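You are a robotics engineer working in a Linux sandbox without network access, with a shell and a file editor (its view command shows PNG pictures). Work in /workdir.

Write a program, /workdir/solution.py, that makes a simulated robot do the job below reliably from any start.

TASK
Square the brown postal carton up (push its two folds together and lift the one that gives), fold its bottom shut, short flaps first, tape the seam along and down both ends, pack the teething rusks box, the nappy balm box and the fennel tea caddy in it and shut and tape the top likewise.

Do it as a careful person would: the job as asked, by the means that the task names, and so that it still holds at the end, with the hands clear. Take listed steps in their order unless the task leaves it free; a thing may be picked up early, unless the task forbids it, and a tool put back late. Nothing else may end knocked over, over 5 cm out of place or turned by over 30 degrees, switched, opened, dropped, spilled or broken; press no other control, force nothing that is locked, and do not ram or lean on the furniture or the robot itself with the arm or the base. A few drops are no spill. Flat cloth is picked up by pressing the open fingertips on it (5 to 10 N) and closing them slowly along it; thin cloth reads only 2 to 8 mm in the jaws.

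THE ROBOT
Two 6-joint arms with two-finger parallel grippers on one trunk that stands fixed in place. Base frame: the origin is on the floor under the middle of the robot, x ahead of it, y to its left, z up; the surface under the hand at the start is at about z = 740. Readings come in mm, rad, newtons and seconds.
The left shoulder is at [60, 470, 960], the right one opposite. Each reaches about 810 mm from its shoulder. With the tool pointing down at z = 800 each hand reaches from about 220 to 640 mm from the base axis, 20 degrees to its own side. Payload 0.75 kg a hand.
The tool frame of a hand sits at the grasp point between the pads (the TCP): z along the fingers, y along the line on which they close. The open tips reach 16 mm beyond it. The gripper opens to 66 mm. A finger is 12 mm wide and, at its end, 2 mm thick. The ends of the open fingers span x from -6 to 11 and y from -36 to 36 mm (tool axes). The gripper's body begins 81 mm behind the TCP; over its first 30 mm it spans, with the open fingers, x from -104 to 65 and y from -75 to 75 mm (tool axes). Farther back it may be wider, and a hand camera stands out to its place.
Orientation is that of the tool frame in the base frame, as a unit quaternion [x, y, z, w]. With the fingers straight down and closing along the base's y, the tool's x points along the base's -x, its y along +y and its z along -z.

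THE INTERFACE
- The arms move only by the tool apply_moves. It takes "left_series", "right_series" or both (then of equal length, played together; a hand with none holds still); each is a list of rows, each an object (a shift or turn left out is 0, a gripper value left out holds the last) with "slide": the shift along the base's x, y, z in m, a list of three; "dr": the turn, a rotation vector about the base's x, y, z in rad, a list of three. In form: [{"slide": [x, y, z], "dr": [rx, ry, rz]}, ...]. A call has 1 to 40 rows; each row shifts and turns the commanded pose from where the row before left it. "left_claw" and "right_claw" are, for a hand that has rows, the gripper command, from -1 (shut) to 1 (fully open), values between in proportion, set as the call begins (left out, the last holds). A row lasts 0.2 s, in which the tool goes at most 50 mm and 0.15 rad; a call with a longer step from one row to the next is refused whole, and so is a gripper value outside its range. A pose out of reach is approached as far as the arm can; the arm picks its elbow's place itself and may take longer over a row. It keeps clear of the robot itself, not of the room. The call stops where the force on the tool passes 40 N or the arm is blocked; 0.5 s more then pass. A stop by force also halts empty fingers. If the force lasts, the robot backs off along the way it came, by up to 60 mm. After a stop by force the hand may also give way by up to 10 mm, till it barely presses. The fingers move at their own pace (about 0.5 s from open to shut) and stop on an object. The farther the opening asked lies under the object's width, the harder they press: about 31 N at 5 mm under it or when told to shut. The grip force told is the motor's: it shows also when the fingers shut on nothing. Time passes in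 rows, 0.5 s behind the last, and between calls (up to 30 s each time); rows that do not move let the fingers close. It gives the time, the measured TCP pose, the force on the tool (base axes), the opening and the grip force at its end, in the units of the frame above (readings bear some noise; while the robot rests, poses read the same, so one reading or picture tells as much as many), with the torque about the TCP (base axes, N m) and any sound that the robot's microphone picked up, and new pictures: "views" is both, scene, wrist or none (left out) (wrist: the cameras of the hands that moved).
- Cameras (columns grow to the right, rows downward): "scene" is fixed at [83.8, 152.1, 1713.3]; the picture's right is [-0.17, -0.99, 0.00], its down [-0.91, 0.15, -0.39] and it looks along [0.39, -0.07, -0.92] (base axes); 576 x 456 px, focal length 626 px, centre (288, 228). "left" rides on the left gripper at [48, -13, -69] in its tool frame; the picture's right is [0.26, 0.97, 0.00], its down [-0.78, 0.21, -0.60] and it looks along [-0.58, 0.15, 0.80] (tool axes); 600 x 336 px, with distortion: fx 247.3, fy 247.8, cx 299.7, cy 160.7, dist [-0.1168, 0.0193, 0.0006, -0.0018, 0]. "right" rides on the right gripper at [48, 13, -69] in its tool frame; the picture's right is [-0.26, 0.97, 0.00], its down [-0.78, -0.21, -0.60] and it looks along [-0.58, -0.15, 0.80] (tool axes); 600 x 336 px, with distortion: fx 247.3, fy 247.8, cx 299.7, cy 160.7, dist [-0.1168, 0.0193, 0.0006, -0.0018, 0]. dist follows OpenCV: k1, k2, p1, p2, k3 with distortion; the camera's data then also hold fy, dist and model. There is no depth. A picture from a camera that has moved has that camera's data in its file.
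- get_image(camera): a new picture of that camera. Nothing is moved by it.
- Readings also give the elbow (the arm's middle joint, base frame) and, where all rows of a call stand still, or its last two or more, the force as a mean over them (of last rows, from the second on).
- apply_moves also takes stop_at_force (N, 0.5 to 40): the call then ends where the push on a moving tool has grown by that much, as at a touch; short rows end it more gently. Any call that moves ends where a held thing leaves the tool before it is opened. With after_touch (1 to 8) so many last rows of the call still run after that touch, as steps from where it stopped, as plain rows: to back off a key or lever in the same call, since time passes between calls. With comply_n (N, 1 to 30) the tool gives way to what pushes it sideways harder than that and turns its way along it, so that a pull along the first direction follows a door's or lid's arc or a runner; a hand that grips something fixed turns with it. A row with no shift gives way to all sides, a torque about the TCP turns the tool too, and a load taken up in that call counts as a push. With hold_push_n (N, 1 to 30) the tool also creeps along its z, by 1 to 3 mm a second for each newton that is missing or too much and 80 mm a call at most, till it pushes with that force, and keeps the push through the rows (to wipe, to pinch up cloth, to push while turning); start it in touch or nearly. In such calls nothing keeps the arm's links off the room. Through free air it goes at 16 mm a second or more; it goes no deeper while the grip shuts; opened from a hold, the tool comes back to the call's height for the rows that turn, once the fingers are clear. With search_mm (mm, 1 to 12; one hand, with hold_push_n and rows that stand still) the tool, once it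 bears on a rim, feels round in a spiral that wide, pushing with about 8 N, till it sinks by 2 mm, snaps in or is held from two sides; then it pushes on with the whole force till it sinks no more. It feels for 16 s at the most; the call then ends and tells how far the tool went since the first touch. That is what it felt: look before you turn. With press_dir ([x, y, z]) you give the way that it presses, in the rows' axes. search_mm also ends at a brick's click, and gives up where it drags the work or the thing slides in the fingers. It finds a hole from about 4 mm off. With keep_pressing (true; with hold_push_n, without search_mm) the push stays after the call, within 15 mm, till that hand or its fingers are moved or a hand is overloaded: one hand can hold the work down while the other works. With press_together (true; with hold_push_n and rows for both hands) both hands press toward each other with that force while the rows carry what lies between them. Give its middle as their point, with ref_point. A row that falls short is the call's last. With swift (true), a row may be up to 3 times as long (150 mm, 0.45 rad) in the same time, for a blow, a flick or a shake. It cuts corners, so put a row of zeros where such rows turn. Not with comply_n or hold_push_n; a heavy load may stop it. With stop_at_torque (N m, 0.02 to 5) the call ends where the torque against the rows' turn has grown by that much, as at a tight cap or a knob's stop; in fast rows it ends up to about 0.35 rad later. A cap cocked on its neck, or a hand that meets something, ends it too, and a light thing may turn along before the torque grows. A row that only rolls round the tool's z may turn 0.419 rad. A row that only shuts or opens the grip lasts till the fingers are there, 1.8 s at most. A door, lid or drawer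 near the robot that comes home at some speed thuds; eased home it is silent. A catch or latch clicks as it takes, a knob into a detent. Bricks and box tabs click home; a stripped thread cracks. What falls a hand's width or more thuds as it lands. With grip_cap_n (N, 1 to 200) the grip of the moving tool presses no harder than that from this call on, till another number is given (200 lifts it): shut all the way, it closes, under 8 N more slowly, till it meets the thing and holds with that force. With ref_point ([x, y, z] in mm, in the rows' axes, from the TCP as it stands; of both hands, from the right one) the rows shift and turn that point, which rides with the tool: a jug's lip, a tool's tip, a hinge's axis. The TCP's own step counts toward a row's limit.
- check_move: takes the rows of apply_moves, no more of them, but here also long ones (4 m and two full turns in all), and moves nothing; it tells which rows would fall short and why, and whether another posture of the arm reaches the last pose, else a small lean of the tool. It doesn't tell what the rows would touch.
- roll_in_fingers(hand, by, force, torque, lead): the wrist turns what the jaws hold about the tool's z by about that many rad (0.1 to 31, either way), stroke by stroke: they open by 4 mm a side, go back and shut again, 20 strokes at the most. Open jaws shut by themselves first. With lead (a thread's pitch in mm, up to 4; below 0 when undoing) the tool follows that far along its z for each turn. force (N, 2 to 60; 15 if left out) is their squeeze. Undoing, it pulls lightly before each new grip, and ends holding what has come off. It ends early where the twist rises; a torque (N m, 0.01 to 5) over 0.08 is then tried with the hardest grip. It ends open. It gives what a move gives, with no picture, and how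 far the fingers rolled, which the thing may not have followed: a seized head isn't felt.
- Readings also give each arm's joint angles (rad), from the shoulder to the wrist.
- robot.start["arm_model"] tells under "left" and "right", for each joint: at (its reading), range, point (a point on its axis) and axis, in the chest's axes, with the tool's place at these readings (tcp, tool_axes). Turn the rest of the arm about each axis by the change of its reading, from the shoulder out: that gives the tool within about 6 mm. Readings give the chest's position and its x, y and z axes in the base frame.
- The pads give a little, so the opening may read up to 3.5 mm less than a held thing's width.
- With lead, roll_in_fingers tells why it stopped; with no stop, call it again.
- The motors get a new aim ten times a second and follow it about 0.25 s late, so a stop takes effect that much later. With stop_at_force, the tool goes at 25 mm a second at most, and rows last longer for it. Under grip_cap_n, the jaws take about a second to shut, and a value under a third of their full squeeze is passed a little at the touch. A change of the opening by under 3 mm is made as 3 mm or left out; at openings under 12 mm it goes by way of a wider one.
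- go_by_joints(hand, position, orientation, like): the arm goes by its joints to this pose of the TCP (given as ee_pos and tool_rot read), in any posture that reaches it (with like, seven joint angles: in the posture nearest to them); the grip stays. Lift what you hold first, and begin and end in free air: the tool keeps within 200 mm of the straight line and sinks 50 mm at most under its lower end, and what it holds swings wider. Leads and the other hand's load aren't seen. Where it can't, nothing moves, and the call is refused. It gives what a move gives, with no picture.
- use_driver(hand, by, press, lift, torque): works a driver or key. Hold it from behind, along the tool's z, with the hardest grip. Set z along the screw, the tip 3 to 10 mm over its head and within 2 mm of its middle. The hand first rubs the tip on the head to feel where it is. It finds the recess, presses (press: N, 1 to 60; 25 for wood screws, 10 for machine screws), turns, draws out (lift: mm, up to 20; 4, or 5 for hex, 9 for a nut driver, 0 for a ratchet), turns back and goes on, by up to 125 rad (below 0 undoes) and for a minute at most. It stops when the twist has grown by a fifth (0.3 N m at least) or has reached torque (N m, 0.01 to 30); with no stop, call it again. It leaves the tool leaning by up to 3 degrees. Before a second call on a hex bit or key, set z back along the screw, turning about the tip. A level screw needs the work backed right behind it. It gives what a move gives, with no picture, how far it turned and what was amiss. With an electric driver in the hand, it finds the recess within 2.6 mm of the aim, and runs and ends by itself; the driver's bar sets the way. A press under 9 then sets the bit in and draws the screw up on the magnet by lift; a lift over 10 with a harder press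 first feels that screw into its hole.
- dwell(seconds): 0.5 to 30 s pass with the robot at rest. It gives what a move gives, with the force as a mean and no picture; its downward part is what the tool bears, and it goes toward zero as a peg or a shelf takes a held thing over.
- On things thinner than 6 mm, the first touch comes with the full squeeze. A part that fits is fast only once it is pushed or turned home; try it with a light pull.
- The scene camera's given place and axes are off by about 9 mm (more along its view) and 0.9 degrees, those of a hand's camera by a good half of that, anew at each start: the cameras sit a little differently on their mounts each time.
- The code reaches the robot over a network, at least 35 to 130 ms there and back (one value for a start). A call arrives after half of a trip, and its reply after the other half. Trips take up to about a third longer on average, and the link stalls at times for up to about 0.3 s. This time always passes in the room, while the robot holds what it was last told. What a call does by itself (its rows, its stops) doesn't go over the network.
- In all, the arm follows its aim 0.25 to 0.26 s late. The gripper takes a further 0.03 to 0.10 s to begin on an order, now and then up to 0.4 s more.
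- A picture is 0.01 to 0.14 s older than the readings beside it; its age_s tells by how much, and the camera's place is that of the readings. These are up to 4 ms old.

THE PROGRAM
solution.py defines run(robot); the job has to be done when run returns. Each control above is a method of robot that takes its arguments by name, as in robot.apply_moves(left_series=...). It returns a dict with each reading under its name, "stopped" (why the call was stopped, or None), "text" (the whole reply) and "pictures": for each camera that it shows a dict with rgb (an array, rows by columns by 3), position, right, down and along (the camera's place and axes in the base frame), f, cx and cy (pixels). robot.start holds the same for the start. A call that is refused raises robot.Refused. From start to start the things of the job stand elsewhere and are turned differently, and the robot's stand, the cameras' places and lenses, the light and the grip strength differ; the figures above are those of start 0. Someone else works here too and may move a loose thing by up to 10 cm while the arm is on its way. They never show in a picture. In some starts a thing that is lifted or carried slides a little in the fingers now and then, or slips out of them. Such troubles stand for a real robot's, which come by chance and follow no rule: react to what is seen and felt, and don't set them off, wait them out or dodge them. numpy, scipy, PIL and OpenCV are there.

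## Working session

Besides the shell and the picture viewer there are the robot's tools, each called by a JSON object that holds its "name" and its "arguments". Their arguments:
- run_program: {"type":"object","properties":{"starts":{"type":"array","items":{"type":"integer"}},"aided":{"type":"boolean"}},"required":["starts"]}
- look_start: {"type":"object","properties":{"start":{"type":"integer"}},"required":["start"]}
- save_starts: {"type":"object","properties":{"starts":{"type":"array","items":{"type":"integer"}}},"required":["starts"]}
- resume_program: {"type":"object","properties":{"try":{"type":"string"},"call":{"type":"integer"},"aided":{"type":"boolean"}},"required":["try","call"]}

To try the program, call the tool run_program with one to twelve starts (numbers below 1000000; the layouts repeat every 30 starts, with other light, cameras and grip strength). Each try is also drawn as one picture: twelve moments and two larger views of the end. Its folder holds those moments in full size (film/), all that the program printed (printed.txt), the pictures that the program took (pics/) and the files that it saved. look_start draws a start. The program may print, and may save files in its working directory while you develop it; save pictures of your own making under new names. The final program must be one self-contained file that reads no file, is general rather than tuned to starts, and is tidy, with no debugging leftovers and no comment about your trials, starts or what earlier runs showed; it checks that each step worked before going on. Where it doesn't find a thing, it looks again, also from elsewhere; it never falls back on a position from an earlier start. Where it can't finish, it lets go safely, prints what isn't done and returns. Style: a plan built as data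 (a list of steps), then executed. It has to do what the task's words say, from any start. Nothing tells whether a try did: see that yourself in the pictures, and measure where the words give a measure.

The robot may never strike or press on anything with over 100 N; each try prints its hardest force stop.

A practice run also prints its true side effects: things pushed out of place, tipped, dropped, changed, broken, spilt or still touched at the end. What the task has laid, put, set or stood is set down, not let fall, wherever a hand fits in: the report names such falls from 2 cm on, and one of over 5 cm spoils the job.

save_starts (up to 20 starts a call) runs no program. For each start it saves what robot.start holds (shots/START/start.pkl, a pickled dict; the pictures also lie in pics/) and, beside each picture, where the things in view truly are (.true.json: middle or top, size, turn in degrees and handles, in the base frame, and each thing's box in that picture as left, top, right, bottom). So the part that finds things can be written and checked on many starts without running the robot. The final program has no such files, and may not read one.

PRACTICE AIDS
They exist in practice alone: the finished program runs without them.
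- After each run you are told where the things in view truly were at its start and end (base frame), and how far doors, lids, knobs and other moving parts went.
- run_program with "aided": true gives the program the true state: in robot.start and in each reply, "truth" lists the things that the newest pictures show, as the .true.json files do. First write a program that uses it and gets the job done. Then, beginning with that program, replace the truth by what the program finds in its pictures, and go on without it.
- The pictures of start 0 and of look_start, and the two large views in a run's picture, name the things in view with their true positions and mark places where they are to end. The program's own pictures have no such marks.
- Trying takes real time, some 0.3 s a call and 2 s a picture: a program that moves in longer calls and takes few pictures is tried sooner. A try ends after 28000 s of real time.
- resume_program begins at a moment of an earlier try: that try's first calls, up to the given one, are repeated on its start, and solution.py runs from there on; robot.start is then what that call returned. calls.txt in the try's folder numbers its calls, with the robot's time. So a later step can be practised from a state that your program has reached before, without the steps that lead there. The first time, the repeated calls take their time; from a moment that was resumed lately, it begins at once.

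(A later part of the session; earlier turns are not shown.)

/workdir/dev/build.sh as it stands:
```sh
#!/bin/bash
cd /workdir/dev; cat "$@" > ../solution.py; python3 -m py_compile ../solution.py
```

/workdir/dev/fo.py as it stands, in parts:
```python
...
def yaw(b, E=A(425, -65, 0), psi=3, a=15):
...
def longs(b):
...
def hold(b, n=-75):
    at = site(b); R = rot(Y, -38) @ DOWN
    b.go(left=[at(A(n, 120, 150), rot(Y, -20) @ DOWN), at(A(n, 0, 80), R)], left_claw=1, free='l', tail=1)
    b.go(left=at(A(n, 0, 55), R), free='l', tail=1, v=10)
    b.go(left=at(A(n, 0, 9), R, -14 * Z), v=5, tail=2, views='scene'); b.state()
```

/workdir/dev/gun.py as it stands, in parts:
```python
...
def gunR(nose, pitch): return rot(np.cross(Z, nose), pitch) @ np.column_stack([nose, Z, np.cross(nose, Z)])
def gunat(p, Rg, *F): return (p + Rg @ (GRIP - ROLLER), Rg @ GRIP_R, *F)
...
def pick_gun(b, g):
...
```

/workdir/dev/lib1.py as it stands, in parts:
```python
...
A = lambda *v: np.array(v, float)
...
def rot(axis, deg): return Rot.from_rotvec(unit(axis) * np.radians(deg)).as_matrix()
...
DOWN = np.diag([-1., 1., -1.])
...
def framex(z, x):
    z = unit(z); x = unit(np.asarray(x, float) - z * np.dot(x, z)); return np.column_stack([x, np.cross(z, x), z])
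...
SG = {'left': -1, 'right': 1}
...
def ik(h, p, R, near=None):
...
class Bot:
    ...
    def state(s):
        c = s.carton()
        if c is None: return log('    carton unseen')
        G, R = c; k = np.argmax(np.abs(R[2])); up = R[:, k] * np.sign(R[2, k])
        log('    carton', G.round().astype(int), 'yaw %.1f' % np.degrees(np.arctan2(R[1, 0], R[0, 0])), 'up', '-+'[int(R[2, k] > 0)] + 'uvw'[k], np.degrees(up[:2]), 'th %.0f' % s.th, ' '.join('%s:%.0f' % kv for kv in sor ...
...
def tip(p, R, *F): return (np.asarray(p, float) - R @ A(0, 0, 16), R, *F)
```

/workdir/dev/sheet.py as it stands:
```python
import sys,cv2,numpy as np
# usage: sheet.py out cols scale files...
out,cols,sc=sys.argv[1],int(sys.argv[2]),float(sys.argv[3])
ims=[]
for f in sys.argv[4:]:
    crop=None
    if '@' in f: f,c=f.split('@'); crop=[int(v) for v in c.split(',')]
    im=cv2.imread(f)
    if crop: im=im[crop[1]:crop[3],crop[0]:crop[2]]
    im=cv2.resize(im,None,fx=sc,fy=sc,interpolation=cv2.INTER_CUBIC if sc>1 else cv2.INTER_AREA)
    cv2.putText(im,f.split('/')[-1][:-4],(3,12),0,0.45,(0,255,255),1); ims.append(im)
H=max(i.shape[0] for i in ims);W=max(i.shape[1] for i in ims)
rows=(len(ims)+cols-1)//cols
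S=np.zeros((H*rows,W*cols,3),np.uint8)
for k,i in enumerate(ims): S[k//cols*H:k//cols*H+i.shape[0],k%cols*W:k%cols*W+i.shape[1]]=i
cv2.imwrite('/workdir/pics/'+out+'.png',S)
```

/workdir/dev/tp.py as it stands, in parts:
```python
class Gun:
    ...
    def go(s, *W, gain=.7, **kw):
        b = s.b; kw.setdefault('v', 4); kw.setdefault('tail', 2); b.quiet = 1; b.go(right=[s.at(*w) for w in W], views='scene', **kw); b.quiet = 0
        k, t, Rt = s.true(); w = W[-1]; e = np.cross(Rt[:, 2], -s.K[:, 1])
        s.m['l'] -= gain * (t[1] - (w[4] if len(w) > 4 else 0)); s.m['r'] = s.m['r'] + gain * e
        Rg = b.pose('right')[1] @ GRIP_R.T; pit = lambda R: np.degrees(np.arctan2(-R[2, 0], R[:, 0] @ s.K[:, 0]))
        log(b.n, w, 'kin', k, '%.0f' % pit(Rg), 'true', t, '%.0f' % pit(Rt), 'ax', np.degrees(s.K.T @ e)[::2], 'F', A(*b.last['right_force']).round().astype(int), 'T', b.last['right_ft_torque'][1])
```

{"name": "resume_program", "arguments": {"try": "042_start5", "call": 66, "aided": true}}

```text
start 5: the program ran to its end; ended at 311 s after 27 calls; force stops 0; side effects: parcel back bottom is still touched; parcel front bottom is still touched; parcel gun is still touched; picture: runs/047_start5/film.png
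truly, at the start (base frame, mm): brown postal carton middle [446.0, 0.0, 742.0], turned -89.0 degrees; teething rusks box middle [556.0, 310.0, 779.0], turned -95.0 degrees; brown postal carton inside top [401.0, -1.0, 828.0], turned -89.0 degrees; nappy balm box middle [382.0, 325.0, 761.0], turned -91.0 degrees; fennel tea caddy middle [469.0, 317.0, 780.0], turned -95.0 degrees; brown postal carton front bottom flap middle [352.0, -2.0, 742.0], turned to 0.0 degrees (shut 90.0, open 0.0); brown postal carton left bottom flap middle [355.0, 33.0, 749.0], turned to 0.0 degrees (shut 90.0, open 0.0); brown postal carton back bottom flap middle [356.0, -172.0, 752.0], turned to 0.0 degrees (shut 90.0, open 0.0); brown postal carton left wall middle [445.0, 35.0, 749.0], turned to 2.0 degrees (shut 90.0, open 0.0); brown postal carton back wall middle [450.0, -170.0, 752.0], turned to 178.0 degrees (shut 90.0, open 0.0); brown postal carton left top flap middle [535.0, 38.0, 749.0], turned to 0.0 degrees (shut 90.0, open 0.0); brown postal carton front top flap middle [540.0, 3.0, 742.0], turned to 0.0 degrees (shut 90.0, open 0.0); brown postal carton back top flap middle [544.0, -167.0, 752.0], turned to 0.0 degrees (shut 90.0, open 0.0); cream goods tray middle [471.0, 317.0, 747.0], turned -95.0 degrees
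truly, at the end (base frame, mm): brown postal carton middle [423.0, 19.0, 876.0], turned -178.0 degrees; teething rusks box middle [556.0, 310.0, 779.0], turned -95.0 degrees; brown postal carton inside top [426.0, -67.0, 921.0], turned -178.0 degrees; nappy balm box middle [382.0, 325.0, 761.0], turned -91.0 degrees; fennel tea caddy middle [469.0, 317.0, 780.0], turned -95.0 degrees; brown postal carton right bottom flap middle [349.0, -70.0, 916.0], turned to 99.0 degrees (shut 90.0, open 0.0); red tape gun middle [392.0, -164.0, 1127.0], turned 36.0 degrees; brown postal carton right wall middle [306.0, -72.0, 876.0], turned to 90.9 degrees (shut 90.0, open 0.0); brown postal carton front bottom flap middle [425.0, -24.0, 927.0], turned to 90.6 degrees (shut 90.0, open 0.0); brown postal carton back bottom flap middle [431.0, -111.0, 926.0], turned to 90.9 degrees (shut 90.0, open 0.0); brown postal carton back wall middle [433.0, -154.0, 876.0], turned to 89.1 degrees (shut 90.0, open 0.0); brown postal carton right top flap middle [306.0, -72.0, 786.0], turned to 0.0 degrees (shut 90.0, open 0.0); brown postal carton left bottom flap middle [508.0, -65.0, 912.0], turned to 105.5 degrees (shut 90.0, open 0.0); brown postal carton front top flap middle [423.0, 21.0, 783.0], turned to -2.5 degrees (shut 90.0, open 0.0); brown postal carton back top flap middle [432.0, -152.0, 783.0], turned to 3.1 degrees (shut 90.0, open 0.0); brown postal carton left wall middle [550.0, -63.0, 876.0], turned to 90.9 degrees (shut 90.0, open 0.0)
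truly, parts that move: brown postal carton front bottom flap turns from 90 (shut) to 0 (open) degrees: 0 at the start, -14.5 to 90.7 on the way, 90.6 at the end; brown postal carton left bottom flap turns from 90 (shut) to 0 (open) degrees: 0 at the start, 0 to 105.5 on the way, 105.5 at the end; brown postal carton back bottom flap turns from 90 (shut) to 0 (open) degrees: 0 at the start, -20.6 to 90.9 on the way, 90.9 at the end; brown postal carton left wall turns from 90 (shut) to 0 (open) degrees: 2 at the start, 2 to 92.2 on the way, 90.9 at the end; brown postal carton back wall turns from 90 (shut) to 0 (open) degrees: 178 at the start, 87.8 to 178 on the way, 89.1 at the end; brown postal carton left top flap turns from 90 (shut) to 0 (open) degrees: 0 at the start, 0 to 0 on the way, -0 at the end; brown postal carton front top flap turns from 90 (shut) to 0 (open) degrees: 0 at the start, -4.4 to 1.6 on the way, -2.5 at the end; brown postal carton back top flap turns from 90 (shut) to 0 (open) degrees: 0 at the start, -0.8 to 4.9 on the way, 3.1 at the end
```

```bash
cd /workdir; dev/L 14 | sed 's/ [lrfb]t:[-0-9]*//g; s/ lb.*//' ;  P=$(ls -d runs/* | tail -1)/pics; python3 dev/sheet.py a 4 1.4 $(ls $P/*scene.png | tail -9 | sed -n '1p;2p;8p;9p' | sed 's/$/@200,80,500,380/')
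```

```text
gun [-2.3 0.1 3.9] h [-2.8 4.7 4.8] 17.0 91 [827.0, 1157.0] w 21.7 []
11 (110, 40, 60, (0, 0), -100) kin [106.1 -91.8 40.1] 61 true [97.7 -93.9 40.6] 65 ax [-1.8 0.3] F [13 4 -4] T 0.22
12 (110, 40, 55) kin [107.8 -0.6 45.5] 55 true [100.7 -2.9 44.8] 59 ax [-0.9 0.2] F [-11 -7 -5] T 0.21
13 (110, 25, 55) kin [110. 2.4 32.4] 55 true [101.8 1. 30.6] 59 ax [-0.9 0.2] F [1 -1 0] T 0.26
>> heard rip
14 (110, 12, 55, (0, -10)) kin [110.6 -0.5 9.6] 54 true [105.2 -3.8 9.8] 57 ax [2.1 -1.1] F [3 2 13] T -0.48
15 (100, 12, 55, (0, -10)) kin [107.4 -4. 8.9] 52 true [104.6 -3.4 9.1] 55 ax [0.2 0. ] F [8 5 8] T -0.71
>> heard rip
16 (85, 12, 55, (0, -10)) kin [96. -5.6 7.3] 52 true [97.9 -4.9 10.3] 53 ax [0.4 0.5] F [9 3 6] T -0.77
17 (70, 12, 55, (0, -10)) kin [82. -4.2 6.9] 52 true [82.9 -3.4 10. ] 54 ax [0.4 0.4] F [8 4 6] T -0.72
>> heard rip
18 (55, 12, 55, (0, -10)) kin [66.4 -1.6 6.5] 52 true [68.9 -2. 9.3] 53 ax [0.5 0.3] F [8 4 7] T -0.79
19 (55, 50, 55) kin [56. 12.7 47.7] 55 true [47.9 12.4 46.6] 60 ax [-2.6 0.1] F [2 2 -10] T 0.2
>> heard snap
20 (55, 50, 55, (0, 0), -120) kin [55.7 -116.2 49.4] 55 true [49.8 -115.6 49.1] 59 ax [-0.9 -0.6] F [7 2 -7] T 0.21
21 (40, 30, 55) kin [39.4 4.7 33.4] 55 true [32.9 3.1 32.8] 59 ax [-0.6 -0.3] F [-7 -6 -5] T 0.16
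>> heard rip
22 (40, 12, 55, (0, -4)) kin [40.1 0.8 10.7] 54 true [32.8 0.7 9.8] 59 ax [0.3 -0.3] F [2 -1 3] T -0.04
23 (25, 12, 55, (0, -4)) kin [31.2 -3.3 10.8] 54 true [23.7 -3.3 9.8] 59 ax [0.2 0.7] F [11 8 -1] T -0.04
24 (10, 12, 55, (0, -4)) kin [28.5 -7.8 13.5] 53 true [22.9 -6.3 12.5] 58 ax [-0.8 1.8] F [16 11 1] T -0.34
25 (-5, 12, 55, (0, -4)) kin [23.9 -12.3 16.6] 53 true [16.7 -12.5 14.8] 57 ax [0.2 1.7] F [18 7 2] T -0.36
26 (-5, 50, 55) kin [1.2 12.1 46.6] 55 true [-6.8 11. 44.6] 59 ax [0.3 -2.2] F [4 1 -10] T 0.09
27 (-5, 50, 55, (0, 0), -120) kin [-2.9 -109. 51.2] 55 true [-15.6 -42.4 59. ] 59 ax [-20.1 -3.4] F [11 4 -4] T 0.28
carton [428 -67 876] yaw -177.8 up -v [0. -0.] th 91 bb:91 fb:91
```

View /workdir/pics/a.png

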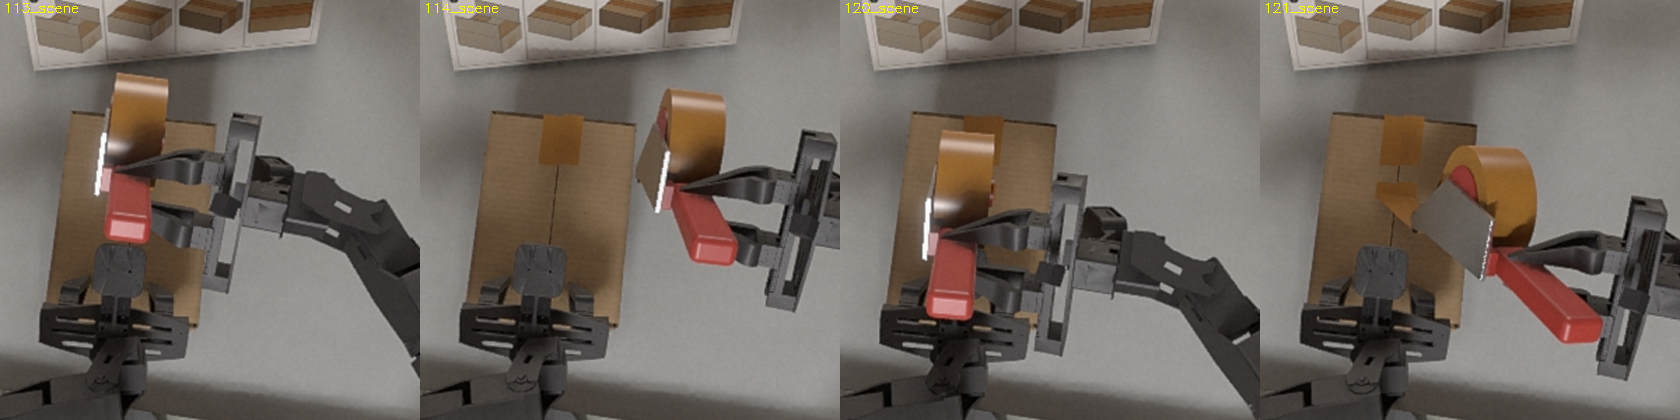

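```bash
cd /workdir
cat > dev/m.py <<'E'
def run(robot):
    b = Bot(robot); p, R = b.cmd['left']
    b.go(left=(p - 62 * X, R, -14 * Z), v=5, tail=2); b.state()
    g = Gun(b)
    g.go((160, 40, 75), v=12); g.go((160, 20, 75)); g.go((160, -50, 75), v=8)
    for p, F in ((75, 10), (88, 7), (100, 7)):
        g.go((155, -50, p), v=8); heard = []
        for w in ((140, -50, p, (-F, 0)), (140, -35, p, (-F, 0)), (140, -20, p, (-F, 0))): g.go(w); heard.append(b.last.get('heard'))
        if any(heard): break
        g.go((155, -20, p), v=8)
    b.state()
E
dev/R 047 77
```

```text
!! reach right [572.3 -40.9 1151.1]
Traceback (most recent call last):
  File "/workdir/dev/dry.py", line 26, in <module>
    try: M['run'](R())
         ~~~~~~~~^^^^^
  File "/workdir/solution.py", line 320, in run
    g.go((160, 40, 75), v=12); g.go((160, 20, 75)); g.go((160, -50, 75), v=8)
                               ~~~~^^^^^^^^^^^^^^^
  File "/workdir/solution.py", line 311, in go
    b = s.b; kw.setdefault('v', 4); kw.setdefault('tail', 2); b.quiet = 1; b.go(right=[s.at(*w) for w in W], views='scene', **kw); b.quiet = 0
                                                                           ~~~~^^^^^^^^^^^^^^^^^^^^^^^^^^^^^^^^^^^^^^^^^^^^^^^^^^
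  File "/workdir/solution.py", line 90, in go
    if q1 is None: log('!! reach', tag, h, p); raise RuntimeError('reach ' + tag)
                                               ^^^^^^^^^^^^^^^^^^^^^^^^^^^^^^^^^^
RuntimeError: reach 
```

{"name": "resume_program", "arguments": {"try": "047_start5", "call": 77, "aided": true}}

```text
start 5: the program crashed; ended at 306 s after 14 calls; force stops 0; side effects: parcel back bottom is still touched; parcel front bottom is still touched; parcel gun is still touched; picture: runs/048_start5/film.png
truly, at the start (base frame, mm): brown postal carton middle [446.0, 0.0, 742.0], turned -89.0 degrees; teething rusks box middle [556.0, 310.0, 779.0], turned -95.0 degrees; brown postal carton inside top [401.0, -1.0, 828.0], turned -89.0 degrees; nappy balm box middle [382.0, 325.0, 761.0], turned -91.0 degrees; fennel tea caddy middle [469.0, 317.0, 780.0], turned -95.0 degrees; brown postal carton front bottom flap middle [352.0, -2.0, 742.0], turned to 0.0 degrees (shut 90.0, open 0.0); brown postal carton left bottom flap middle [355.0, 33.0, 749.0], turned to 0.0 degrees (shut 90.0, open 0.0); brown postal carton back bottom flap middle [356.0, -172.0, 752.0], turned to 0.0 degrees (shut 90.0, open 0.0); brown postal carton left wall middle [445.0, 35.0, 749.0], turned to 2.0 degrees (shut 90.0, open 0.0); brown postal carton back wall middle [450.0, -170.0, 752.0], turned to 178.0 degrees (shut 90.0, open 0.0); brown postal carton left top flap middle [535.0, 38.0, 749.0], turned to 0.0 degrees (shut 90.0, open 0.0); brown postal carton front top flap middle [540.0, 3.0, 742.0], turned to 0.0 degrees (shut 90.0, open 0.0); brown postal carton back top flap middle [544.0, -167.0, 752.0], turned to 0.0 degrees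 (shut 90.0, open 0.0); cream goods tray middle [471.0, 317.0, 747.0], turned -95.0 degrees
truly, at the end (base frame, mm): brown postal carton middle [350.0, 17.0, 915.0], turned -177.0 degrees; teething rusks box middle [556.0, 310.0, 779.0], turned -95.0 degrees; brown postal carton inside top [334.0, -70.0, 955.0], turned -177.0 degrees; nappy balm box middle [382.0, 325.0, 761.0], turned -91.0 degrees; fennel tea caddy middle [469.0, 317.0, 780.0], turned -95.0 degrees; brown postal carton right bottom flap middle [265.0, -74.0, 915.0], turned to 96.9 degrees (shut 90.0, open 0.0); red tape gun middle [571.0, -72.0, 1093.0], turned -117.0 degrees; brown postal carton front bottom flap middle [329.0, -27.0, 959.0], turned to 90.7 degrees (shut 90.0, open 0.0); brown postal carton back bottom flap middle [333.0, -114.0, 959.0], turned to 90.6 degrees (shut 90.0, open 0.0); brown postal carton back wall middle [358.0, -156.0, 915.0], turned to 90.5 degrees (shut 90.0, open 0.0); brown postal carton left bottom flap middle [406.0, -66.0, 987.0], turned to 98.9 degrees (shut 90.0, open 0.0); brown postal carton left wall middle [462.0, -64.0, 971.0], turned to 89.5 degrees (shut 90.0, open 0.0); brown postal carton front top flap middle [393.0, 21.0, 831.0], turned to -2.7 degrees (shut 90.0, open 0.0); brown postal carton left top flap middle [502.0, -62.0, 890.0], turned to 1.5 degrees (shut 90.0, open 0.0); postal carton leaflet middle [802.0, -68.0, 873.0], turned -76.0 degrees
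truly, parts that move: brown postal carton front bottom flap turns from 90 (shut) to 0 (open) degrees: 0 at the start, 0 to 90.7 on the way, 90.7 at the end; brown postal carton left bottom flap turns from 90 (shut) to 0 (open) degrees: 0 at the start, 0 to 101.5 on the way, 98.9 at the end; brown postal carton back bottom flap turns from 90 (shut) to 0 (open) degrees: 0 at the start, 0 to 90.8 on the way, 90.6 at the end; brown postal carton left wall turns from 90 (shut) to 0 (open) degrees: 2 at the start, 2 to 91 on the way, 89.5 at the end; brown postal carton back wall turns from 90 (shut) to 0 (open) degrees: 178 at the start, 89 to 178 on the way, 90.5 at the end; brown postal carton left top flap turns from 90 (shut) to 0 (open) degrees: 0 at the start, 0 to 2.1 on the way, 1.5 at the end; brown postal carton front top flap turns from 90 (shut) to 0 (open) degrees: 0 at the start, -2.7 to 0 on the way, -2.7 at the end; brown postal carton back top flap turns from 90 (shut) to 0 (open) degrees: 0 at the start, 0 to 3.4 on the way, 3.4 at the end
Traceback (most recent call last):
  File "solution.py", line 322, in run
    g.go((155, -50, p), v=8); heard = []
    ~~~~^^^^^^^^^^^^^^^^^^^^
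  File "solution.py", line 311, in go
    b = s.b; kw.setdefault('v', 4); kw.setdefault('tail', 2); b.quiet = 1; b.go(right=[s.at(*w) for w in W], views='scene', **kw); b.quiet = 0
                                                                           ~~~~^^^^^^^^^^^^^^^^^^^^^^^^^^^^^^^^^^^^^^^^^^^^^^^^^^
  File "solution.py", line 90, in go
    if q1 is None: log('!! reach', tag, h, p); raise RuntimeError('reach ' + tag)
                                               ^^^^^^^^^^^^^^^^^^^^^^^^^^^^^^^^^^
RuntimeError: reach
```

```bash
cd /workdir; dev/L | sed 's/ [lrfb]t:[-0-9]*//g; s/ lb.*//'
```

```text
1 l [265 -68 945] e [-16.3 -2.2 0.4] 3.7 F [-1 -5 18]
carton [369 -68 910] yaw -177.7 up -v [-21.6 -1. ] th 90 bb:91 fb:91
2 (160, 40, 75) kin [159.4 2.1 47.8] 74 true [146.4 -1.7 50. ] 79 ax [-1. -0.1] F [-15 -7 -11] T 0.15
3 (160, 20, 75) kin [160.6 2.5 27.7] 74 true [148.4 -1.8 30. ] 79 ax [-0.2 -0.1] F [7 3 0] T 0.25
4 (160, -50, 75) kin [161.4 4. -42.6] 74 true [151.1 0.3 -39.1] 79 ax [0.1 0.2] F [0 0 0] T 0.17
5 (155, -50, 75) kin [158.4 2.2 -49.7] 75 true [148.5 1.2 -46. ] 79 ax [-0.2 -0.1] F [16 7 -4] T 0.05
6 (140, -50, 75, (-10, 0)) kin [117.7 17. -44.1] 77 true [132.9 10.1 -39.5] 74 ax [-0.4 -3.4] F [18 7 -2] T -0.99
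7 (140, -35, 75, (-10, 0)) kin [109.9 11.7 -31.9] 79 true [126.6 5.4 -28.2] 75 ax [-0.3 -1. ] F [18 6 -2] T -0.71
8 (140, -20, 75, (-10, 0)) kin [102.8 11.2 -17.4] 80 true [119.2 4.3 -13.8] 77 ax [-0.1 -0.3] F [8 2 -8] T -0.39
9 (155, -20, 75) kin [156.3 -13. -14.4] 74 true [147.9 -15.2 -14.3] 78 ax [0.5 3.7] F [-13 -7 -6] T 0.25
10 (155, -50, 88) kin [156.6 -0.6 -42.7] 87 true [146.5 -3.5 -39.1] 91 ax [-0.2 0.4] F [-18 -7 -7] T 0.08
11 (140, -50, 88, (-7, 0)) kin [128.4 6.8 -43.9] 89 true [132.2 1.6 -42.7] 89 ax [-0.6 -1.4] F [23 8 -2] T -0.91
12 (140, -35, 88, (-7, 0)) kin [121.7 10.9 -30.6] 90 true [126.6 5.9 -30.1] 90 ax [-0.3 -1.6] F [7 0 -7] T -0.52
13 (140, -20, 88, (-7, 0)) kin [114.8 10.7 -15.6] 91 true [117.4 5.4 -14.5] 91 ax [-0.1 -0.5] F [9 3 -7] T -0.28
14 (155, -20, 88) kin [158.9 -8.9 -12.5] 87 true [147.8 -12.9 -11. ] 91 ax [1.1 2.6] F [-17 -7 -9] T 0.18
!! reach right [589.7 -57.7 1090.1]
```

```bash
cd /workdir; cat > dev/m.py <<'E'
def run(robot):
    b = Bot(robot); b.quiet = 1
    yaw(b, E=A(368, -60, 0)); longs(b)
    b.go(right=(A(380, -330, 1000), DOWN), left=(A(380, 250, 1050), DOWN), free='lr', views='scene')
    hold(b, -70)
    pick_gun(b, dict(centre=(534, -415, 769), yaw=15)); g = Gun(b)
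    g.go((150, 40, 70, (0, 0), -220), (160, 40, 75, (0, 0), -100), v=30, gain=0, free='r')
    g.go((160, 40, 75), v=12); g.go((160, 20, 75)); g.go((160, -50, 75), v=8)
    for p, F in ((75, 9), (87, 6), (98, 6)):
        g.go((155, -50, p), v=8); heard = []
        for w in ((144, -50, p, (-F, 0)), (144, -35, p, (-F, 0)), (144, -20, p, (-F, 0))): g.go(w, gain=.3); heard.append(b.last.get('heard'))
        b.state()
        if any(heard): break
        g.go((155, -20, p), v=8, gain=0)
E
dev/build.sh $(cat dev/FILES)
```

```text
(no output)
```

{"name": "resume_program", "arguments": {"try": "040_start5", "call": 50, "aided": true}}

```text
start 5: the program ran to its end; ended at 291 s after 34 calls; force stops 0; side effects: parcel back bottom is still touched; parcel front bottom is still touched; parcel gun is still touched; picture: runs/049_start5/film.png
truly, at the start (base frame, mm): brown postal carton middle [446.0, 0.0, 742.0], turned -89.0 degrees; teething rusks box middle [556.0, 310.0, 779.0], turned -95.0 degrees; brown postal carton inside top [401.0, -1.0, 828.0], turned -89.0 degrees; nappy balm box middle [382.0, 325.0, 761.0], turned -91.0 degrees; fennel tea caddy middle [469.0, 317.0, 780.0], turned -95.0 degrees; brown postal carton front bottom flap middle [352.0, -2.0, 742.0], turned to 0.0 degrees (shut 90.0, open 0.0); brown postal carton left bottom flap middle [355.0, 33.0, 749.0], turned to 0.0 degrees (shut 90.0, open 0.0); brown postal carton back bottom flap middle [356.0, -172.0, 752.0], turned to 0.0 degrees (shut 90.0, open 0.0); brown postal carton left wall middle [445.0, 35.0, 749.0], turned to 2.0 degrees (shut 90.0, open 0.0); brown postal carton back wall middle [450.0, -170.0, 752.0], turned to 178.0 degrees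 (shut 90.0, open 0.0); brown postal carton left top flap middle [535.0, 38.0, 749.0], turned to 0.0 degrees (shut 90.0, open 0.0); brown postal carton front top flap middle [540.0, 3.0, 742.0], turned to 0.0 degrees (shut 90.0, open 0.0); brown postal carton back top flap middle [544.0, -167.0, 752.0], turned to 0.0 degrees (shut 90.0, open 0.0); cream goods tray middle [471.0, 317.0, 747.0], turned -95.0 degrees
truly, at the end (base frame, mm): brown postal carton middle [368.0, 24.0, 876.0], turned -178.0 degrees; teething rusks box middle [556.0, 310.0, 779.0], turned -95.0 degrees; brown postal carton inside top [371.0, -63.0, 921.0], turned -178.0 degrees; nappy balm box middle [382.0, 325.0, 761.0], turned -91.0 degrees; fennel tea caddy middle [469.0, 317.0, 780.0], turned -95.0 degrees; brown postal carton right bottom flap middle [293.0, -65.0, 918.0], turned to 96.6 degrees (shut 90.0, open 0.0); red tape gun middle [522.0, -52.0, 1054.0], turned 4.0 degrees; brown postal carton front bottom flap middle [369.0, -19.0, 927.0], turned to 90.6 degrees (shut 90.0, open 0.0); brown postal carton back bottom flap middle [374.0, -106.0, 926.0], turned to 90.7 degrees (shut 90.0, open 0.0); brown postal carton back wall middle [376.0, -150.0, 876.0], turned to 89.5 degrees (shut 90.0, open 0.0); brown postal carton left bottom flap middle [451.0, -60.0, 916.0], turned to 99.1 degrees (shut 90.0, open 0.0); brown postal carton right top flap middle [250.0, -67.0, 786.0], turned to 0.0 degrees (shut 90.0, open 0.0); brown postal carton front top flap middle [368.0, 26.0, 783.0], turned to -2.0 degrees (shut 90.0, open 0.0); brown postal carton back top flap middle [376.0, -148.0, 783.0], turned to 2.5 degrees (shut 90.0, open 0.0); brown postal carton left wall middle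 [494.0, -58.0, 876.0], turned to 90.5 degrees (shut 90.0, open 0.0); postal carton leaflet middle [802.0, -68.0, 873.0], turned -76.0 degrees
truly, parts that move: brown postal carton front bottom flap turns from 90 (shut) to 0 (open) degrees: 0 at the start, -14.6 to 90.6 on the way, 90.6 at the end; brown postal carton left bottom flap turns from 90 (shut) to 0 (open) degrees: 0 at the start, 0 to 105.1 on the way, 99.1 at the end; brown postal carton back bottom flap turns from 90 (shut) to 0 (open) degrees: 0 at the start, -20.5 to 90.7 on the way, 90.7 at the end; brown postal carton left wall turns from 90 (shut) to 0 (open) degrees: 2 at the start, 2 to 92.1 on the way, 90.5 at the end; brown postal carton back wall turns from 90 (shut) to 0 (open) degrees: 178 at the start, 87.9 to 178 on the way, 89.5 at the end; brown postal carton left top flap turns from 90 (shut) to 0 (open) degrees: 0 at the start, 0 to 0 on the way, -0 at the end; brown postal carton front top flap turns from 90 (shut) to 0 (open) degrees: 0 at the start, -2.5 to 1.6 on the way, -2 at the end; brown postal carton back top flap turns from 90 (shut) to 0 (open) degrees: 0 at the start, -1.4 to 3 on the way, 2.5 at the end
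```

```bash
cd /workdir; dev/L 9| sed 's/ [lrfb]t:[-0-9]*//g; s/ lb.*//'
```

```text
carton [372 -59 876] yaw -177.9 up -v [-0. -0.] th 90 bb:53 fb:53
carton [372 -64 876] yaw -177.9 up -v [-0. -0.] th 90 bb:91 fb:90
gun [5.3 -1. 3.7] h [3.8 5.6 2.9] -3.0 33 [732.0, 949.0] w 21.7 []
gun [1.6 1.8 5.3] h [1.2 6.3 5.6] -8.0 63 [752.0, 1070.0] w 21.7 []
gun [-2. 0.2 4.4] h [-2.6 4.8 5.3] 17.0 91 [827.0, 1157.0] w 21.7 []
26 (160, 40, 75, (0, 0), -100) kin [157.7 -91.1 47.4] 75 true [147.7 -93.5 49.8] 79 ax [-2.2 -0.3] F [-12 -3 -8] T 0.17
27 (160, 40, 75) kin [158.3 0.4 42.8] 75 true [147.5 -3.6 45. ] 79 ax [-1. -0.2] F [-12 -7 -7] T 0.21
28 (160, 20, 75) kin [161. 3.2 23.2] 75 true [150. -2. 25.1] 80 ax [-0. 0.5] F [1 -1 0] T 0.14
29 (160, -50, 75) kin [161.5 3. -46.7] 75 true [152. -0.7 -43.9] 80 ax [0.1 -0. ] F [-2 0 0] T 0.03
30 (155, -50, 75) kin [154.6 3. -57.6] 76 true [143.6 0.6 -54.3] 81 ax [0.1 -0. ] F [18 8 -6] T 0.13
>> heard rip
31 (144, -50, 75, (-9, 0)) kin [123. 13.7 -56.5] 78 true [136. 8.6 -53.1] 76 ax [-0.7 -2.6] F [20 7 -5] T -0.94
>> heard rip
32 (144, -35, 75, (-9, 0)) kin [121.3 12.6 -42.5] 78 true [135.7 7.9 -39.2] 76 ax [-0.4 -2.5] F [7 1 -12] T -0.8
33 (144, -20, 75, (-9, 0)) kin [120.3 10.6 -28.1] 79 true [133.9 5.6 -25.1] 76 ax [-0.2 -1.7] F [9 1 -12] T -0.8
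carton [372 -63 876] yaw -177.9 up -v [0.1 -0. ] th 90 bb:91 fb:91
```

```bash
cd /workdir
cat > /tmp/o.py <<'E'
exec(open('/workdir/dev/lib1.py').read()); exec(open('/workdir/dev/gun.py').read())
import itertools
def D(h,p,R): return np.linalg.norm(p - R @ A(0, 0, 199.7) - A(60, -470 * SG[h], 960))
def ev(x,y,psi,top):
    K=rot(Z,psi); H=A(x,y,top); q=np.radians(A(23,40,50,78,65,70)); Q=[]; Ds=[]
    for n,z,p in [(160,25,72),(160,-55,75),(136,-55,75),(136,0,75),(120,12,62),(60,12,55),(0,12,55),(-60,12,50),(-123,12,40),(-136,0,38),(-136,-30,36),(-136,-60,36),(-150,-60,60)]:
        P,R=gunat(H+K@A(n,0,z),gunR(K[:,0],p)); q=ik('right',P,R,q); Ds.append(D('right',P,R))
        if q is None: return None
        Q.append(np.degrees(q))
    Q=np.array(Q); R=K@rot(Y,-38)@DOWN
    l1=D('left',*tip(H+K@A(-75,0,50),R)); l2=D('left',*tip(H+K@A(40,55,0),K@rot(X,-45)@framex(-Z,Y)))
    return int(max(Ds)),int(Q[:,3].max()),int(Q[:,4].min()),int(Q[:,2].max()),int(Q[:,0].max()),int(l1),int(l2)
for top in (929,843):
  for psi in (-10,0,10,20):
    for y in (-30,-60,-90):
        print(top,psi,y,*['%d:%s'%(x,str(ev(x,y,psi,top)).replace(' ','')) for x in (380,400,420,440)])
E
python3 /tmp/o.py
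```

```text
929 -10 -30 380:(513,220,16,130,91,514,512) 400:(529,213,17,130,88,518,528) 420:(545,206,18,130,84,524,543) 440:(562,199,19,129,80,530,560)
929 -10 -60 380:(501,219,17,136,92,541,530) 400:(517,212,18,136,87,545,545) 420:(534,204,20,136,83,551,561) 440:(551,196,22,135,79,557,576)
929 -10 -90 380:(490,219,17,142,92,568,550) 400:(507,211,20,142,87,573,564) 420:(524,203,22,142,82,578,579) 440:(541,193,22,141,78,583,594)
929 0 -30 380:(550,188,22,141,85,546,479) 400:(566,180,23,141,80,550,494) 420:(583,174,24,140,76,555,510) 440:(599,167,26,139,71,561,526)
929 0 -60 380:(538,187,22,147,84,573,498) 400:(554,178,23,147,79,578,512) 420:(571,171,25,146,74,582,527) 440:(588,164,27,145,69,588,543)
929 0 -90 380:(526,186,21,153,83,601,518) 400:(543,176,23,152,77,605,532) 420:(560,168,25,151,71,610,546) 440:(578,160,29,150,66,615,561)
929 10 -30 380:(587,156,31,149,73,580,450) 400:(603,149,34,148,67,584,464) 420:None 440:None
929 10 -60 380:(574,152,32,155,70,607,469) 400:(591,145,35,153,64,611,483) 420:None 440:None
929 10 -90 380:(562,147,33,160,66,635,490) 400:(579,139,38,158,59,639,504) 420:(596,132,43,156,53,644,518) 440:None
929 20 -30 380:None 400:None 420:None 440:None
929 20 -60 380:None 400:None 420:None 440:None
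929 20 -90 380:(597,110,60,161,41,670,469) 400:None 420:None 440:None
843 -10 -30 380:(483,208,33,133,91,489,499) 400:(499,202,33,132,88,494,515) 420:(517,197,34,131,84,499,531) 440:(534,192,34,131,80,506,547)
843 -10 -60 380:(469,207,35,139,92,517,517) 400:(487,201,35,138,87,522,533) 420:(504,196,36,138,83,527,549) 440:(522,191,36,137,79,534,565)
843 -10 -90 380:(458,206,36,145,92,546,537) 400:(476,200,37,144,87,550,552) 420:(494,194,38,144,82,556,567) 440:(512,189,38,143,78,561,583)
843 0 -30 380:(521,186,39,143,85,522,465) 400:(539,180,40,143,80,527,480) 420:(556,175,41,142,76,532,496) 440:(573,170,42,141,71,538,513)
843 0 -60 380:(508,185,41,149,84,551,484) 400:(526,179,43,149,79,555,499) 420:(543,173,44,148,74,560,515) 440:(561,168,45,147,69,566,530)
843 0 -90 380:(496,184,44,155,83,580,505) 400:(514,177,45,155,77,584,519) 420:(532,171,46,154,71,589,534) 440:(550,165,47,152,66,594,549)
843 10 -30 380:(560,161,48,152,73,557,434) 400:(577,156,49,150,67,562,449) 420:(594,150,51,149,63,567,465) 440:None
843 10 -60 380:(547,159,49,157,70,586,455) 400:(564,153,51,156,64,591,469) 420:(582,147,53,154,58,595,484) 440:(599,142,55,152,54,601,499)
843 10 -90 380:(534,155,51,163,66,615,476) 400:(552,148,54,161,59,619,490) 420:(570,142,56,159,53,624,504) 440:(588,136,58,156,48,629,519)
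843 20 -30 380:(598,133,60,155,55,593,410) 400:None 420:None 440:None
843 20 -60 380:(584,127,63,160,49,622,432) 400:(601,122,65,157,44,626,445) 420:None 440:None
843 20 -90 380:(571,120,67,164,41,651,454) 400:(588,115,69,161,36,655,467) 420:None 440:None
```

```bash
cd /workdir
cat > dev/m.py <<'E'
def run(robot):
    b = Bot(robot); g = Gun(b)
    for F in (0, 1, 2, 3, 4, 5, 6, 7, 8, 9):
        g.go((144, -62, 75, (-F, 0)), gain=.3)
        if b.last.get('heard'): break
    for z, F in ((-52, F), (-42, F - 2), (-32, F - 3), (-22, F - 4), (-12, F - 4), (-2, F - 4)): g.go((144, z, 75, (-F, 0)), gain=.3)
    g.go((140, 8, 72, (-3, -2)), (134, 12, 68, (-2, -4)), gain=.3)
    for n, F in ((115, 4), (95, 3), (75, 2), (55, 1), (35, 0)): g.go((n, 12, 60, (-2, -F)), gain=.3)
    g.go((35, 20, 60)); g.go((35, 20, 75)); g.go((35, 20, 90)); g.go((35, 20, 105)); g.go((35, 20, 120))
    g.go((35, 60, 90), (35, 60, 70, (0, 0), -120), v=12, gain=0)
E
dev/R 049 80; tail -8 runs/049_start5/calls.txt | head -5
```

```text
77 276.4 s apply_moves
78 279.2 s apply_moves
79 281.4 s apply_moves
80 284.2 s apply_moves
81 285.3 s apply_moves
```

{"name": "resume_program", "arguments": {"try": "049_start5", "call": 81, "aided": true}}

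```text
start 5: the program ran to its end; ended at 344 s after 28 calls; force stops 0; side effects: parcel back bottom is still touched; parcel front bottom is still touched; parcel gun is still touched; picture: runs/050_start5/film.png
truly, at the start (base frame, mm): brown postal carton middle [446.0, 0.0, 742.0], turned -89.0 degrees; teething rusks box middle [556.0, 310.0, 779.0], turned -95.0 degrees; brown postal carton inside top [401.0, -1.0, 828.0], turned -89.0 degrees; nappy balm box middle [382.0, 325.0, 761.0], turned -91.0 degrees; fennel tea caddy middle [469.0, 317.0, 780.0], turned -95.0 degrees; brown postal carton front bottom flap middle [352.0, -2.0, 742.0], turned to 0.0 degrees (shut 90.0, open 0.0); brown postal carton left bottom flap middle [355.0, 33.0, 749.0], turned to 0.0 degrees (shut 90.0, open 0.0); brown postal carton back bottom flap middle [356.0, -172.0, 752.0], turned to 0.0 degrees (shut 90.0, open 0.0); brown postal carton left wall middle [445.0, 35.0, 749.0], turned to 2.0 degrees (shut 90.0, open 0.0); brown postal carton back wall middle [450.0, -170.0, 752.0], turned to 178.0 degrees (shut 90.0, open 0.0); brown postal carton left top flap middle [535.0, 38.0, 749.0], turned to 0.0 degrees (shut 90.0, open 0.0); brown postal carton front top flap middle [540.0, 3.0, 742.0], turned to 0.0 degrees (shut 90.0, open 0.0); brown postal carton back top flap middle [544.0, -167.0, 752.0], turned to 0.0 degrees (shut 90.0, open 0.0); cream goods tray middle [471.0, 317.0, 747.0], turned -95.0 degrees
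truly, at the end (base frame, mm): brown postal carton middle [368.0, 24.0, 876.0], turned -178.0 degrees; teething rusks box middle [556.0, 310.0, 779.0], turned -95.0 degrees; brown postal carton inside top [371.0, -63.0, 921.0], turned -178.0 degrees; nappy balm box middle [382.0, 325.0, 761.0], turned -91.0 degrees; fennel tea caddy middle [469.0, 317.0, 780.0], turned -95.0 degrees; brown postal carton right bottom flap middle [293.0, -65.0, 918.0], turned to 96.9 degrees (shut 90.0, open 0.0); red tape gun middle [408.0, -176.0, 1149.0], turned 2.0 degrees; brown postal carton front bottom flap middle [369.0, -19.0, 927.0], turned to 90.6 degrees (shut 90.0, open 0.0); brown postal carton back bottom flap middle [374.0, -106.0, 926.0], turned to 90.7 degrees (shut 90.0, open 0.0); brown postal carton back wall middle [376.0, -149.0, 876.0], turned to 89.5 degrees (shut 90.0, open 0.0); brown postal carton left bottom flap middle [451.0, -60.0, 916.0], turned to 99.3 degrees (shut 90.0, open 0.0); brown postal carton right top flap middle [250.0, -67.0, 786.0], turned to 0.0 degrees (shut 90.0, open 0.0); brown postal carton front top flap middle [368.0, 26.0, 783.0], turned to -1.9 degrees (shut 90.0, open 0.0); brown postal carton back top flap middle [376.0, -148.0, 783.0], turned to 2.3 degrees (shut 90.0, open 0.0); brown postal carton left wall middle [493.0, -58.0, 876.0], turned to 90.5 degrees (shut 90.0, open 0.0)
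truly, parts that move: brown postal carton front bottom flap turns from 90 (shut) to 0 (open) degrees: 0 at the start, -14.6 to 90.6 on the way, 90.6 at the end; brown postal carton left bottom flap turns from 90 (shut) to 0 (open) degrees: 0 at the start, 0 to 105.1 on the way, 99.3 at the end; brown postal carton back bottom flap turns from 90 (shut) to 0 (open) degrees: 0 at the start, -20.5 to 90.7 on the way, 90.7 at the end; brown postal carton left wall turns from 90 (shut) to 0 (open) degrees: 2 at the start, 2 to 92.1 on the way, 90.5 at the end; brown postal carton back wall turns from 90 (shut) to 0 (open) degrees: 178 at the start, 87.9 to 178 on the way, 89.5 at the end; brown postal carton left top flap turns from 90 (shut) to 0 (open) degrees: 0 at the start, 0 to 0 on the way, -0 at the end; brown postal carton front top flap turns from 90 (shut) to 0 (open) degrees: 0 at the start, -2.5 to 1.6 on the way, -1.9 at the end; brown postal carton back top flap turns from 90 (shut) to 0 (open) degrees: 0 at the start, -1.4 to 3 on the way, 2.3 at the end
```

```bash
cd /workdir; dev/L | sed 's/ [lrfb]t:[-0-9]*//g; s/ lb.*//';  P=$(ls -d runs/* | tail -1)/pics; python3 dev/sheet.py a 4 1.4 $(ls $P/*scene.png | tail -4 | sed 's/$/@200,80,500,380/')
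```

```text
1 (144, -62, 75, (0, 0)) kin [143.8 2.6 -56.8] 74 true [135.1 -0.4 -53.3] 79 ax [-0.3 -0. ] F [17 7 -7] T -0.01
2 (144, -62, 75, (-1, 0)) kin [143.5 2.4 -57.5] 74 true [135.6 -0.8 -54.5] 78 ax [-0.2 -0.4] F [9 4 -9] T -0.35
3 (144, -62, 75, (-2, 0)) kin [143. 2.4 -57.5] 74 true [134.6 0.5 -54.5] 78 ax [-0.6 0. ] F [18 7 -7] T -0.44
4 (144, -62, 75, (-3, 0)) kin [141.5 2.5 -56.7] 74 true [133.6 0.2 -53.5] 78 ax [-0.5 -0.3] F [6 1 -8] T -0.54
5 (144, -62, 75, (-4, 0)) kin [140.1 3.2 -57.7] 74 true [134.1 0.9 -54.7] 78 ax [-0.4 -0.6] F [15 5 -6] T -0.61
6 (144, -62, 75, (-5, 0)) kin [138.7 4.3 -57.3] 74 true [133.8 2.7 -53.8] 77 ax [-0.8 -0.9] F [15 7 -7] T -0.86
7 (144, -62, 75, (-6, 0)) kin [135. 5.1 -57.2] 75 true [134.2 2.8 -54. ] 77 ax [-0.4 -0.7] F [14 4 -8] T -0.81
8 (144, -62, 75, (-7, 0)) kin [128.5 7. -58. ] 76 true [135.2 5.8 -55.3] 76 ax [-0.7 -0.9] F [10 2 -10] T -0.83
9 (144, -62, 75, (-8, 0)) kin [125.9 8. -58.1] 76 true [134.9 5.7 -54.3] 76 ax [-0.3 -1.2] F [19 6 -8] T -0.79
10 (144, -62, 75, (-9, 0)) kin [122.4 8.1 -58.1] 77 true [135.3 5.1 -54.5] 75 ax [-0.4 -0.5] F [21 7 -7] T -0.92
>> heard rip
11 (144, -52, 75, (-9, 0)) kin [119.4 8.1 -49.3] 77 true [133. 4.6 -45.5] 75 ax [0.2 -1.2] F [12 3 -10] T -0.83
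>> heard rip
12 (144, -42, 75, (-7, 0)) kin [119.4 7. -37.7] 77 true [135.4 4.2 -34.6] 74 ax [-0. -0.5] F [8 2 -10] T -0.52
13 (144, -32, 75, (-6, 0)) kin [120.1 5.7 -28.8] 77 true [134.2 2.7 -26.5] 75 ax [0.2 0.1] F [8 3 -10] T -0.39
14 (144, -22, 75, (-5, 0)) kin [120.5 3.6 -19.3] 78 true [135.1 1.1 -16.5] 75 ax [0.1 0.5] F [6 2 -10] T -0.15
15 (144, -12, 75, (-5, 0)) kin [121.1 4.3 -8.6] 77 true [132.7 0.9 -6.3] 76 ax [0.2 0.2] F [5 3 -10] T -0.23
16 (144, -2, 75, (-5, 0)) kin [119.2 5. 4.5] 78 true [127.1 1.1 6. ] 77 ax [0.1 0.2] F [5 2 -9] T -0.11
17 (134, 12, 68, (-2, -4)) kin [115.7 -4.5 11.6] 70 true [109.3 -6.8 10.3] 74 ax [1.2 0.8] F [13 8 1] T 0.11
>> heard snap, rip
18 (115, 12, 60, (-2, -4)) kin [102.5 -4.6 12.7] 61 true [95.4 -5.7 9.5] 65 ax [0.4 1.2] F [12 6 0] T -0.1
19 (95, 12, 60, (-2, -3)) kin [81.7 -1.6 12.9] 61 true [77.5 -2.4 10.6] 65 ax [0.3 0.5] F [11 6 -2] T -0.03
20 (75, 12, 60, (-2, -2)) kin [59.8 -0.4 12.8] 61 true [53.3 -1.7 10.4] 66 ax [0.3 0.3] F [12 8 -4] T 0.13
21 (55, 12, 60, (-2, -1)) kin [38. 1.2 13.7] 62 true [31.1 1.5 11.2] 67 ax [-0.6 0.6] F [10 7 -4] T 0.13
22 (35, 12, 60, (-2, 0)) kin [19.5 2.7 17.9] 62 true [12. 1. 15.3] 66 ax [-0.5 0.3] F [10 7 -4] T 0.11
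23 (35, 20, 60) kin [30.9 -4. 25.8] 60 true [22.4 -4.2 21.6] 65 ax [0.2 0.7] F [3 1 -10] T 0.28
24 (35, 20, 75) kin [30.8 0.4 30.2] 74 true [21.4 -2. 29.8] 79 ax [0.1 0.2] F [-9 -6 -6] T 0.15
25 (35, 20, 90) kin [31.6 2.6 31. ] 89 true [21.5 0. 35.2] 93 ax [-0.2 -0.2] F [-11 -6 -7] T 0.08
26 (35, 20, 105) kin [31.3 1.3 32.7] 104 true [20.1 -1.7 40.6] 108 ax [-0.3 -0.4] F [-12 -6 -7] T -0.01
27 (35, 20, 120) kin [31.7 2.3 30.3] 118 true [22.8 -2.7 40.1] 122 ax [0.2 -0.4] F [-17 -8 -7] T -0.22
>> heard snap
28 (35, 60, 70, (0, 0), -120) kin [30.3 -113.7 70.8] 70 true [22.2 -114.5 69.3] 74 ax [0. 0.7] F [10 5 -2] T 0.14
```

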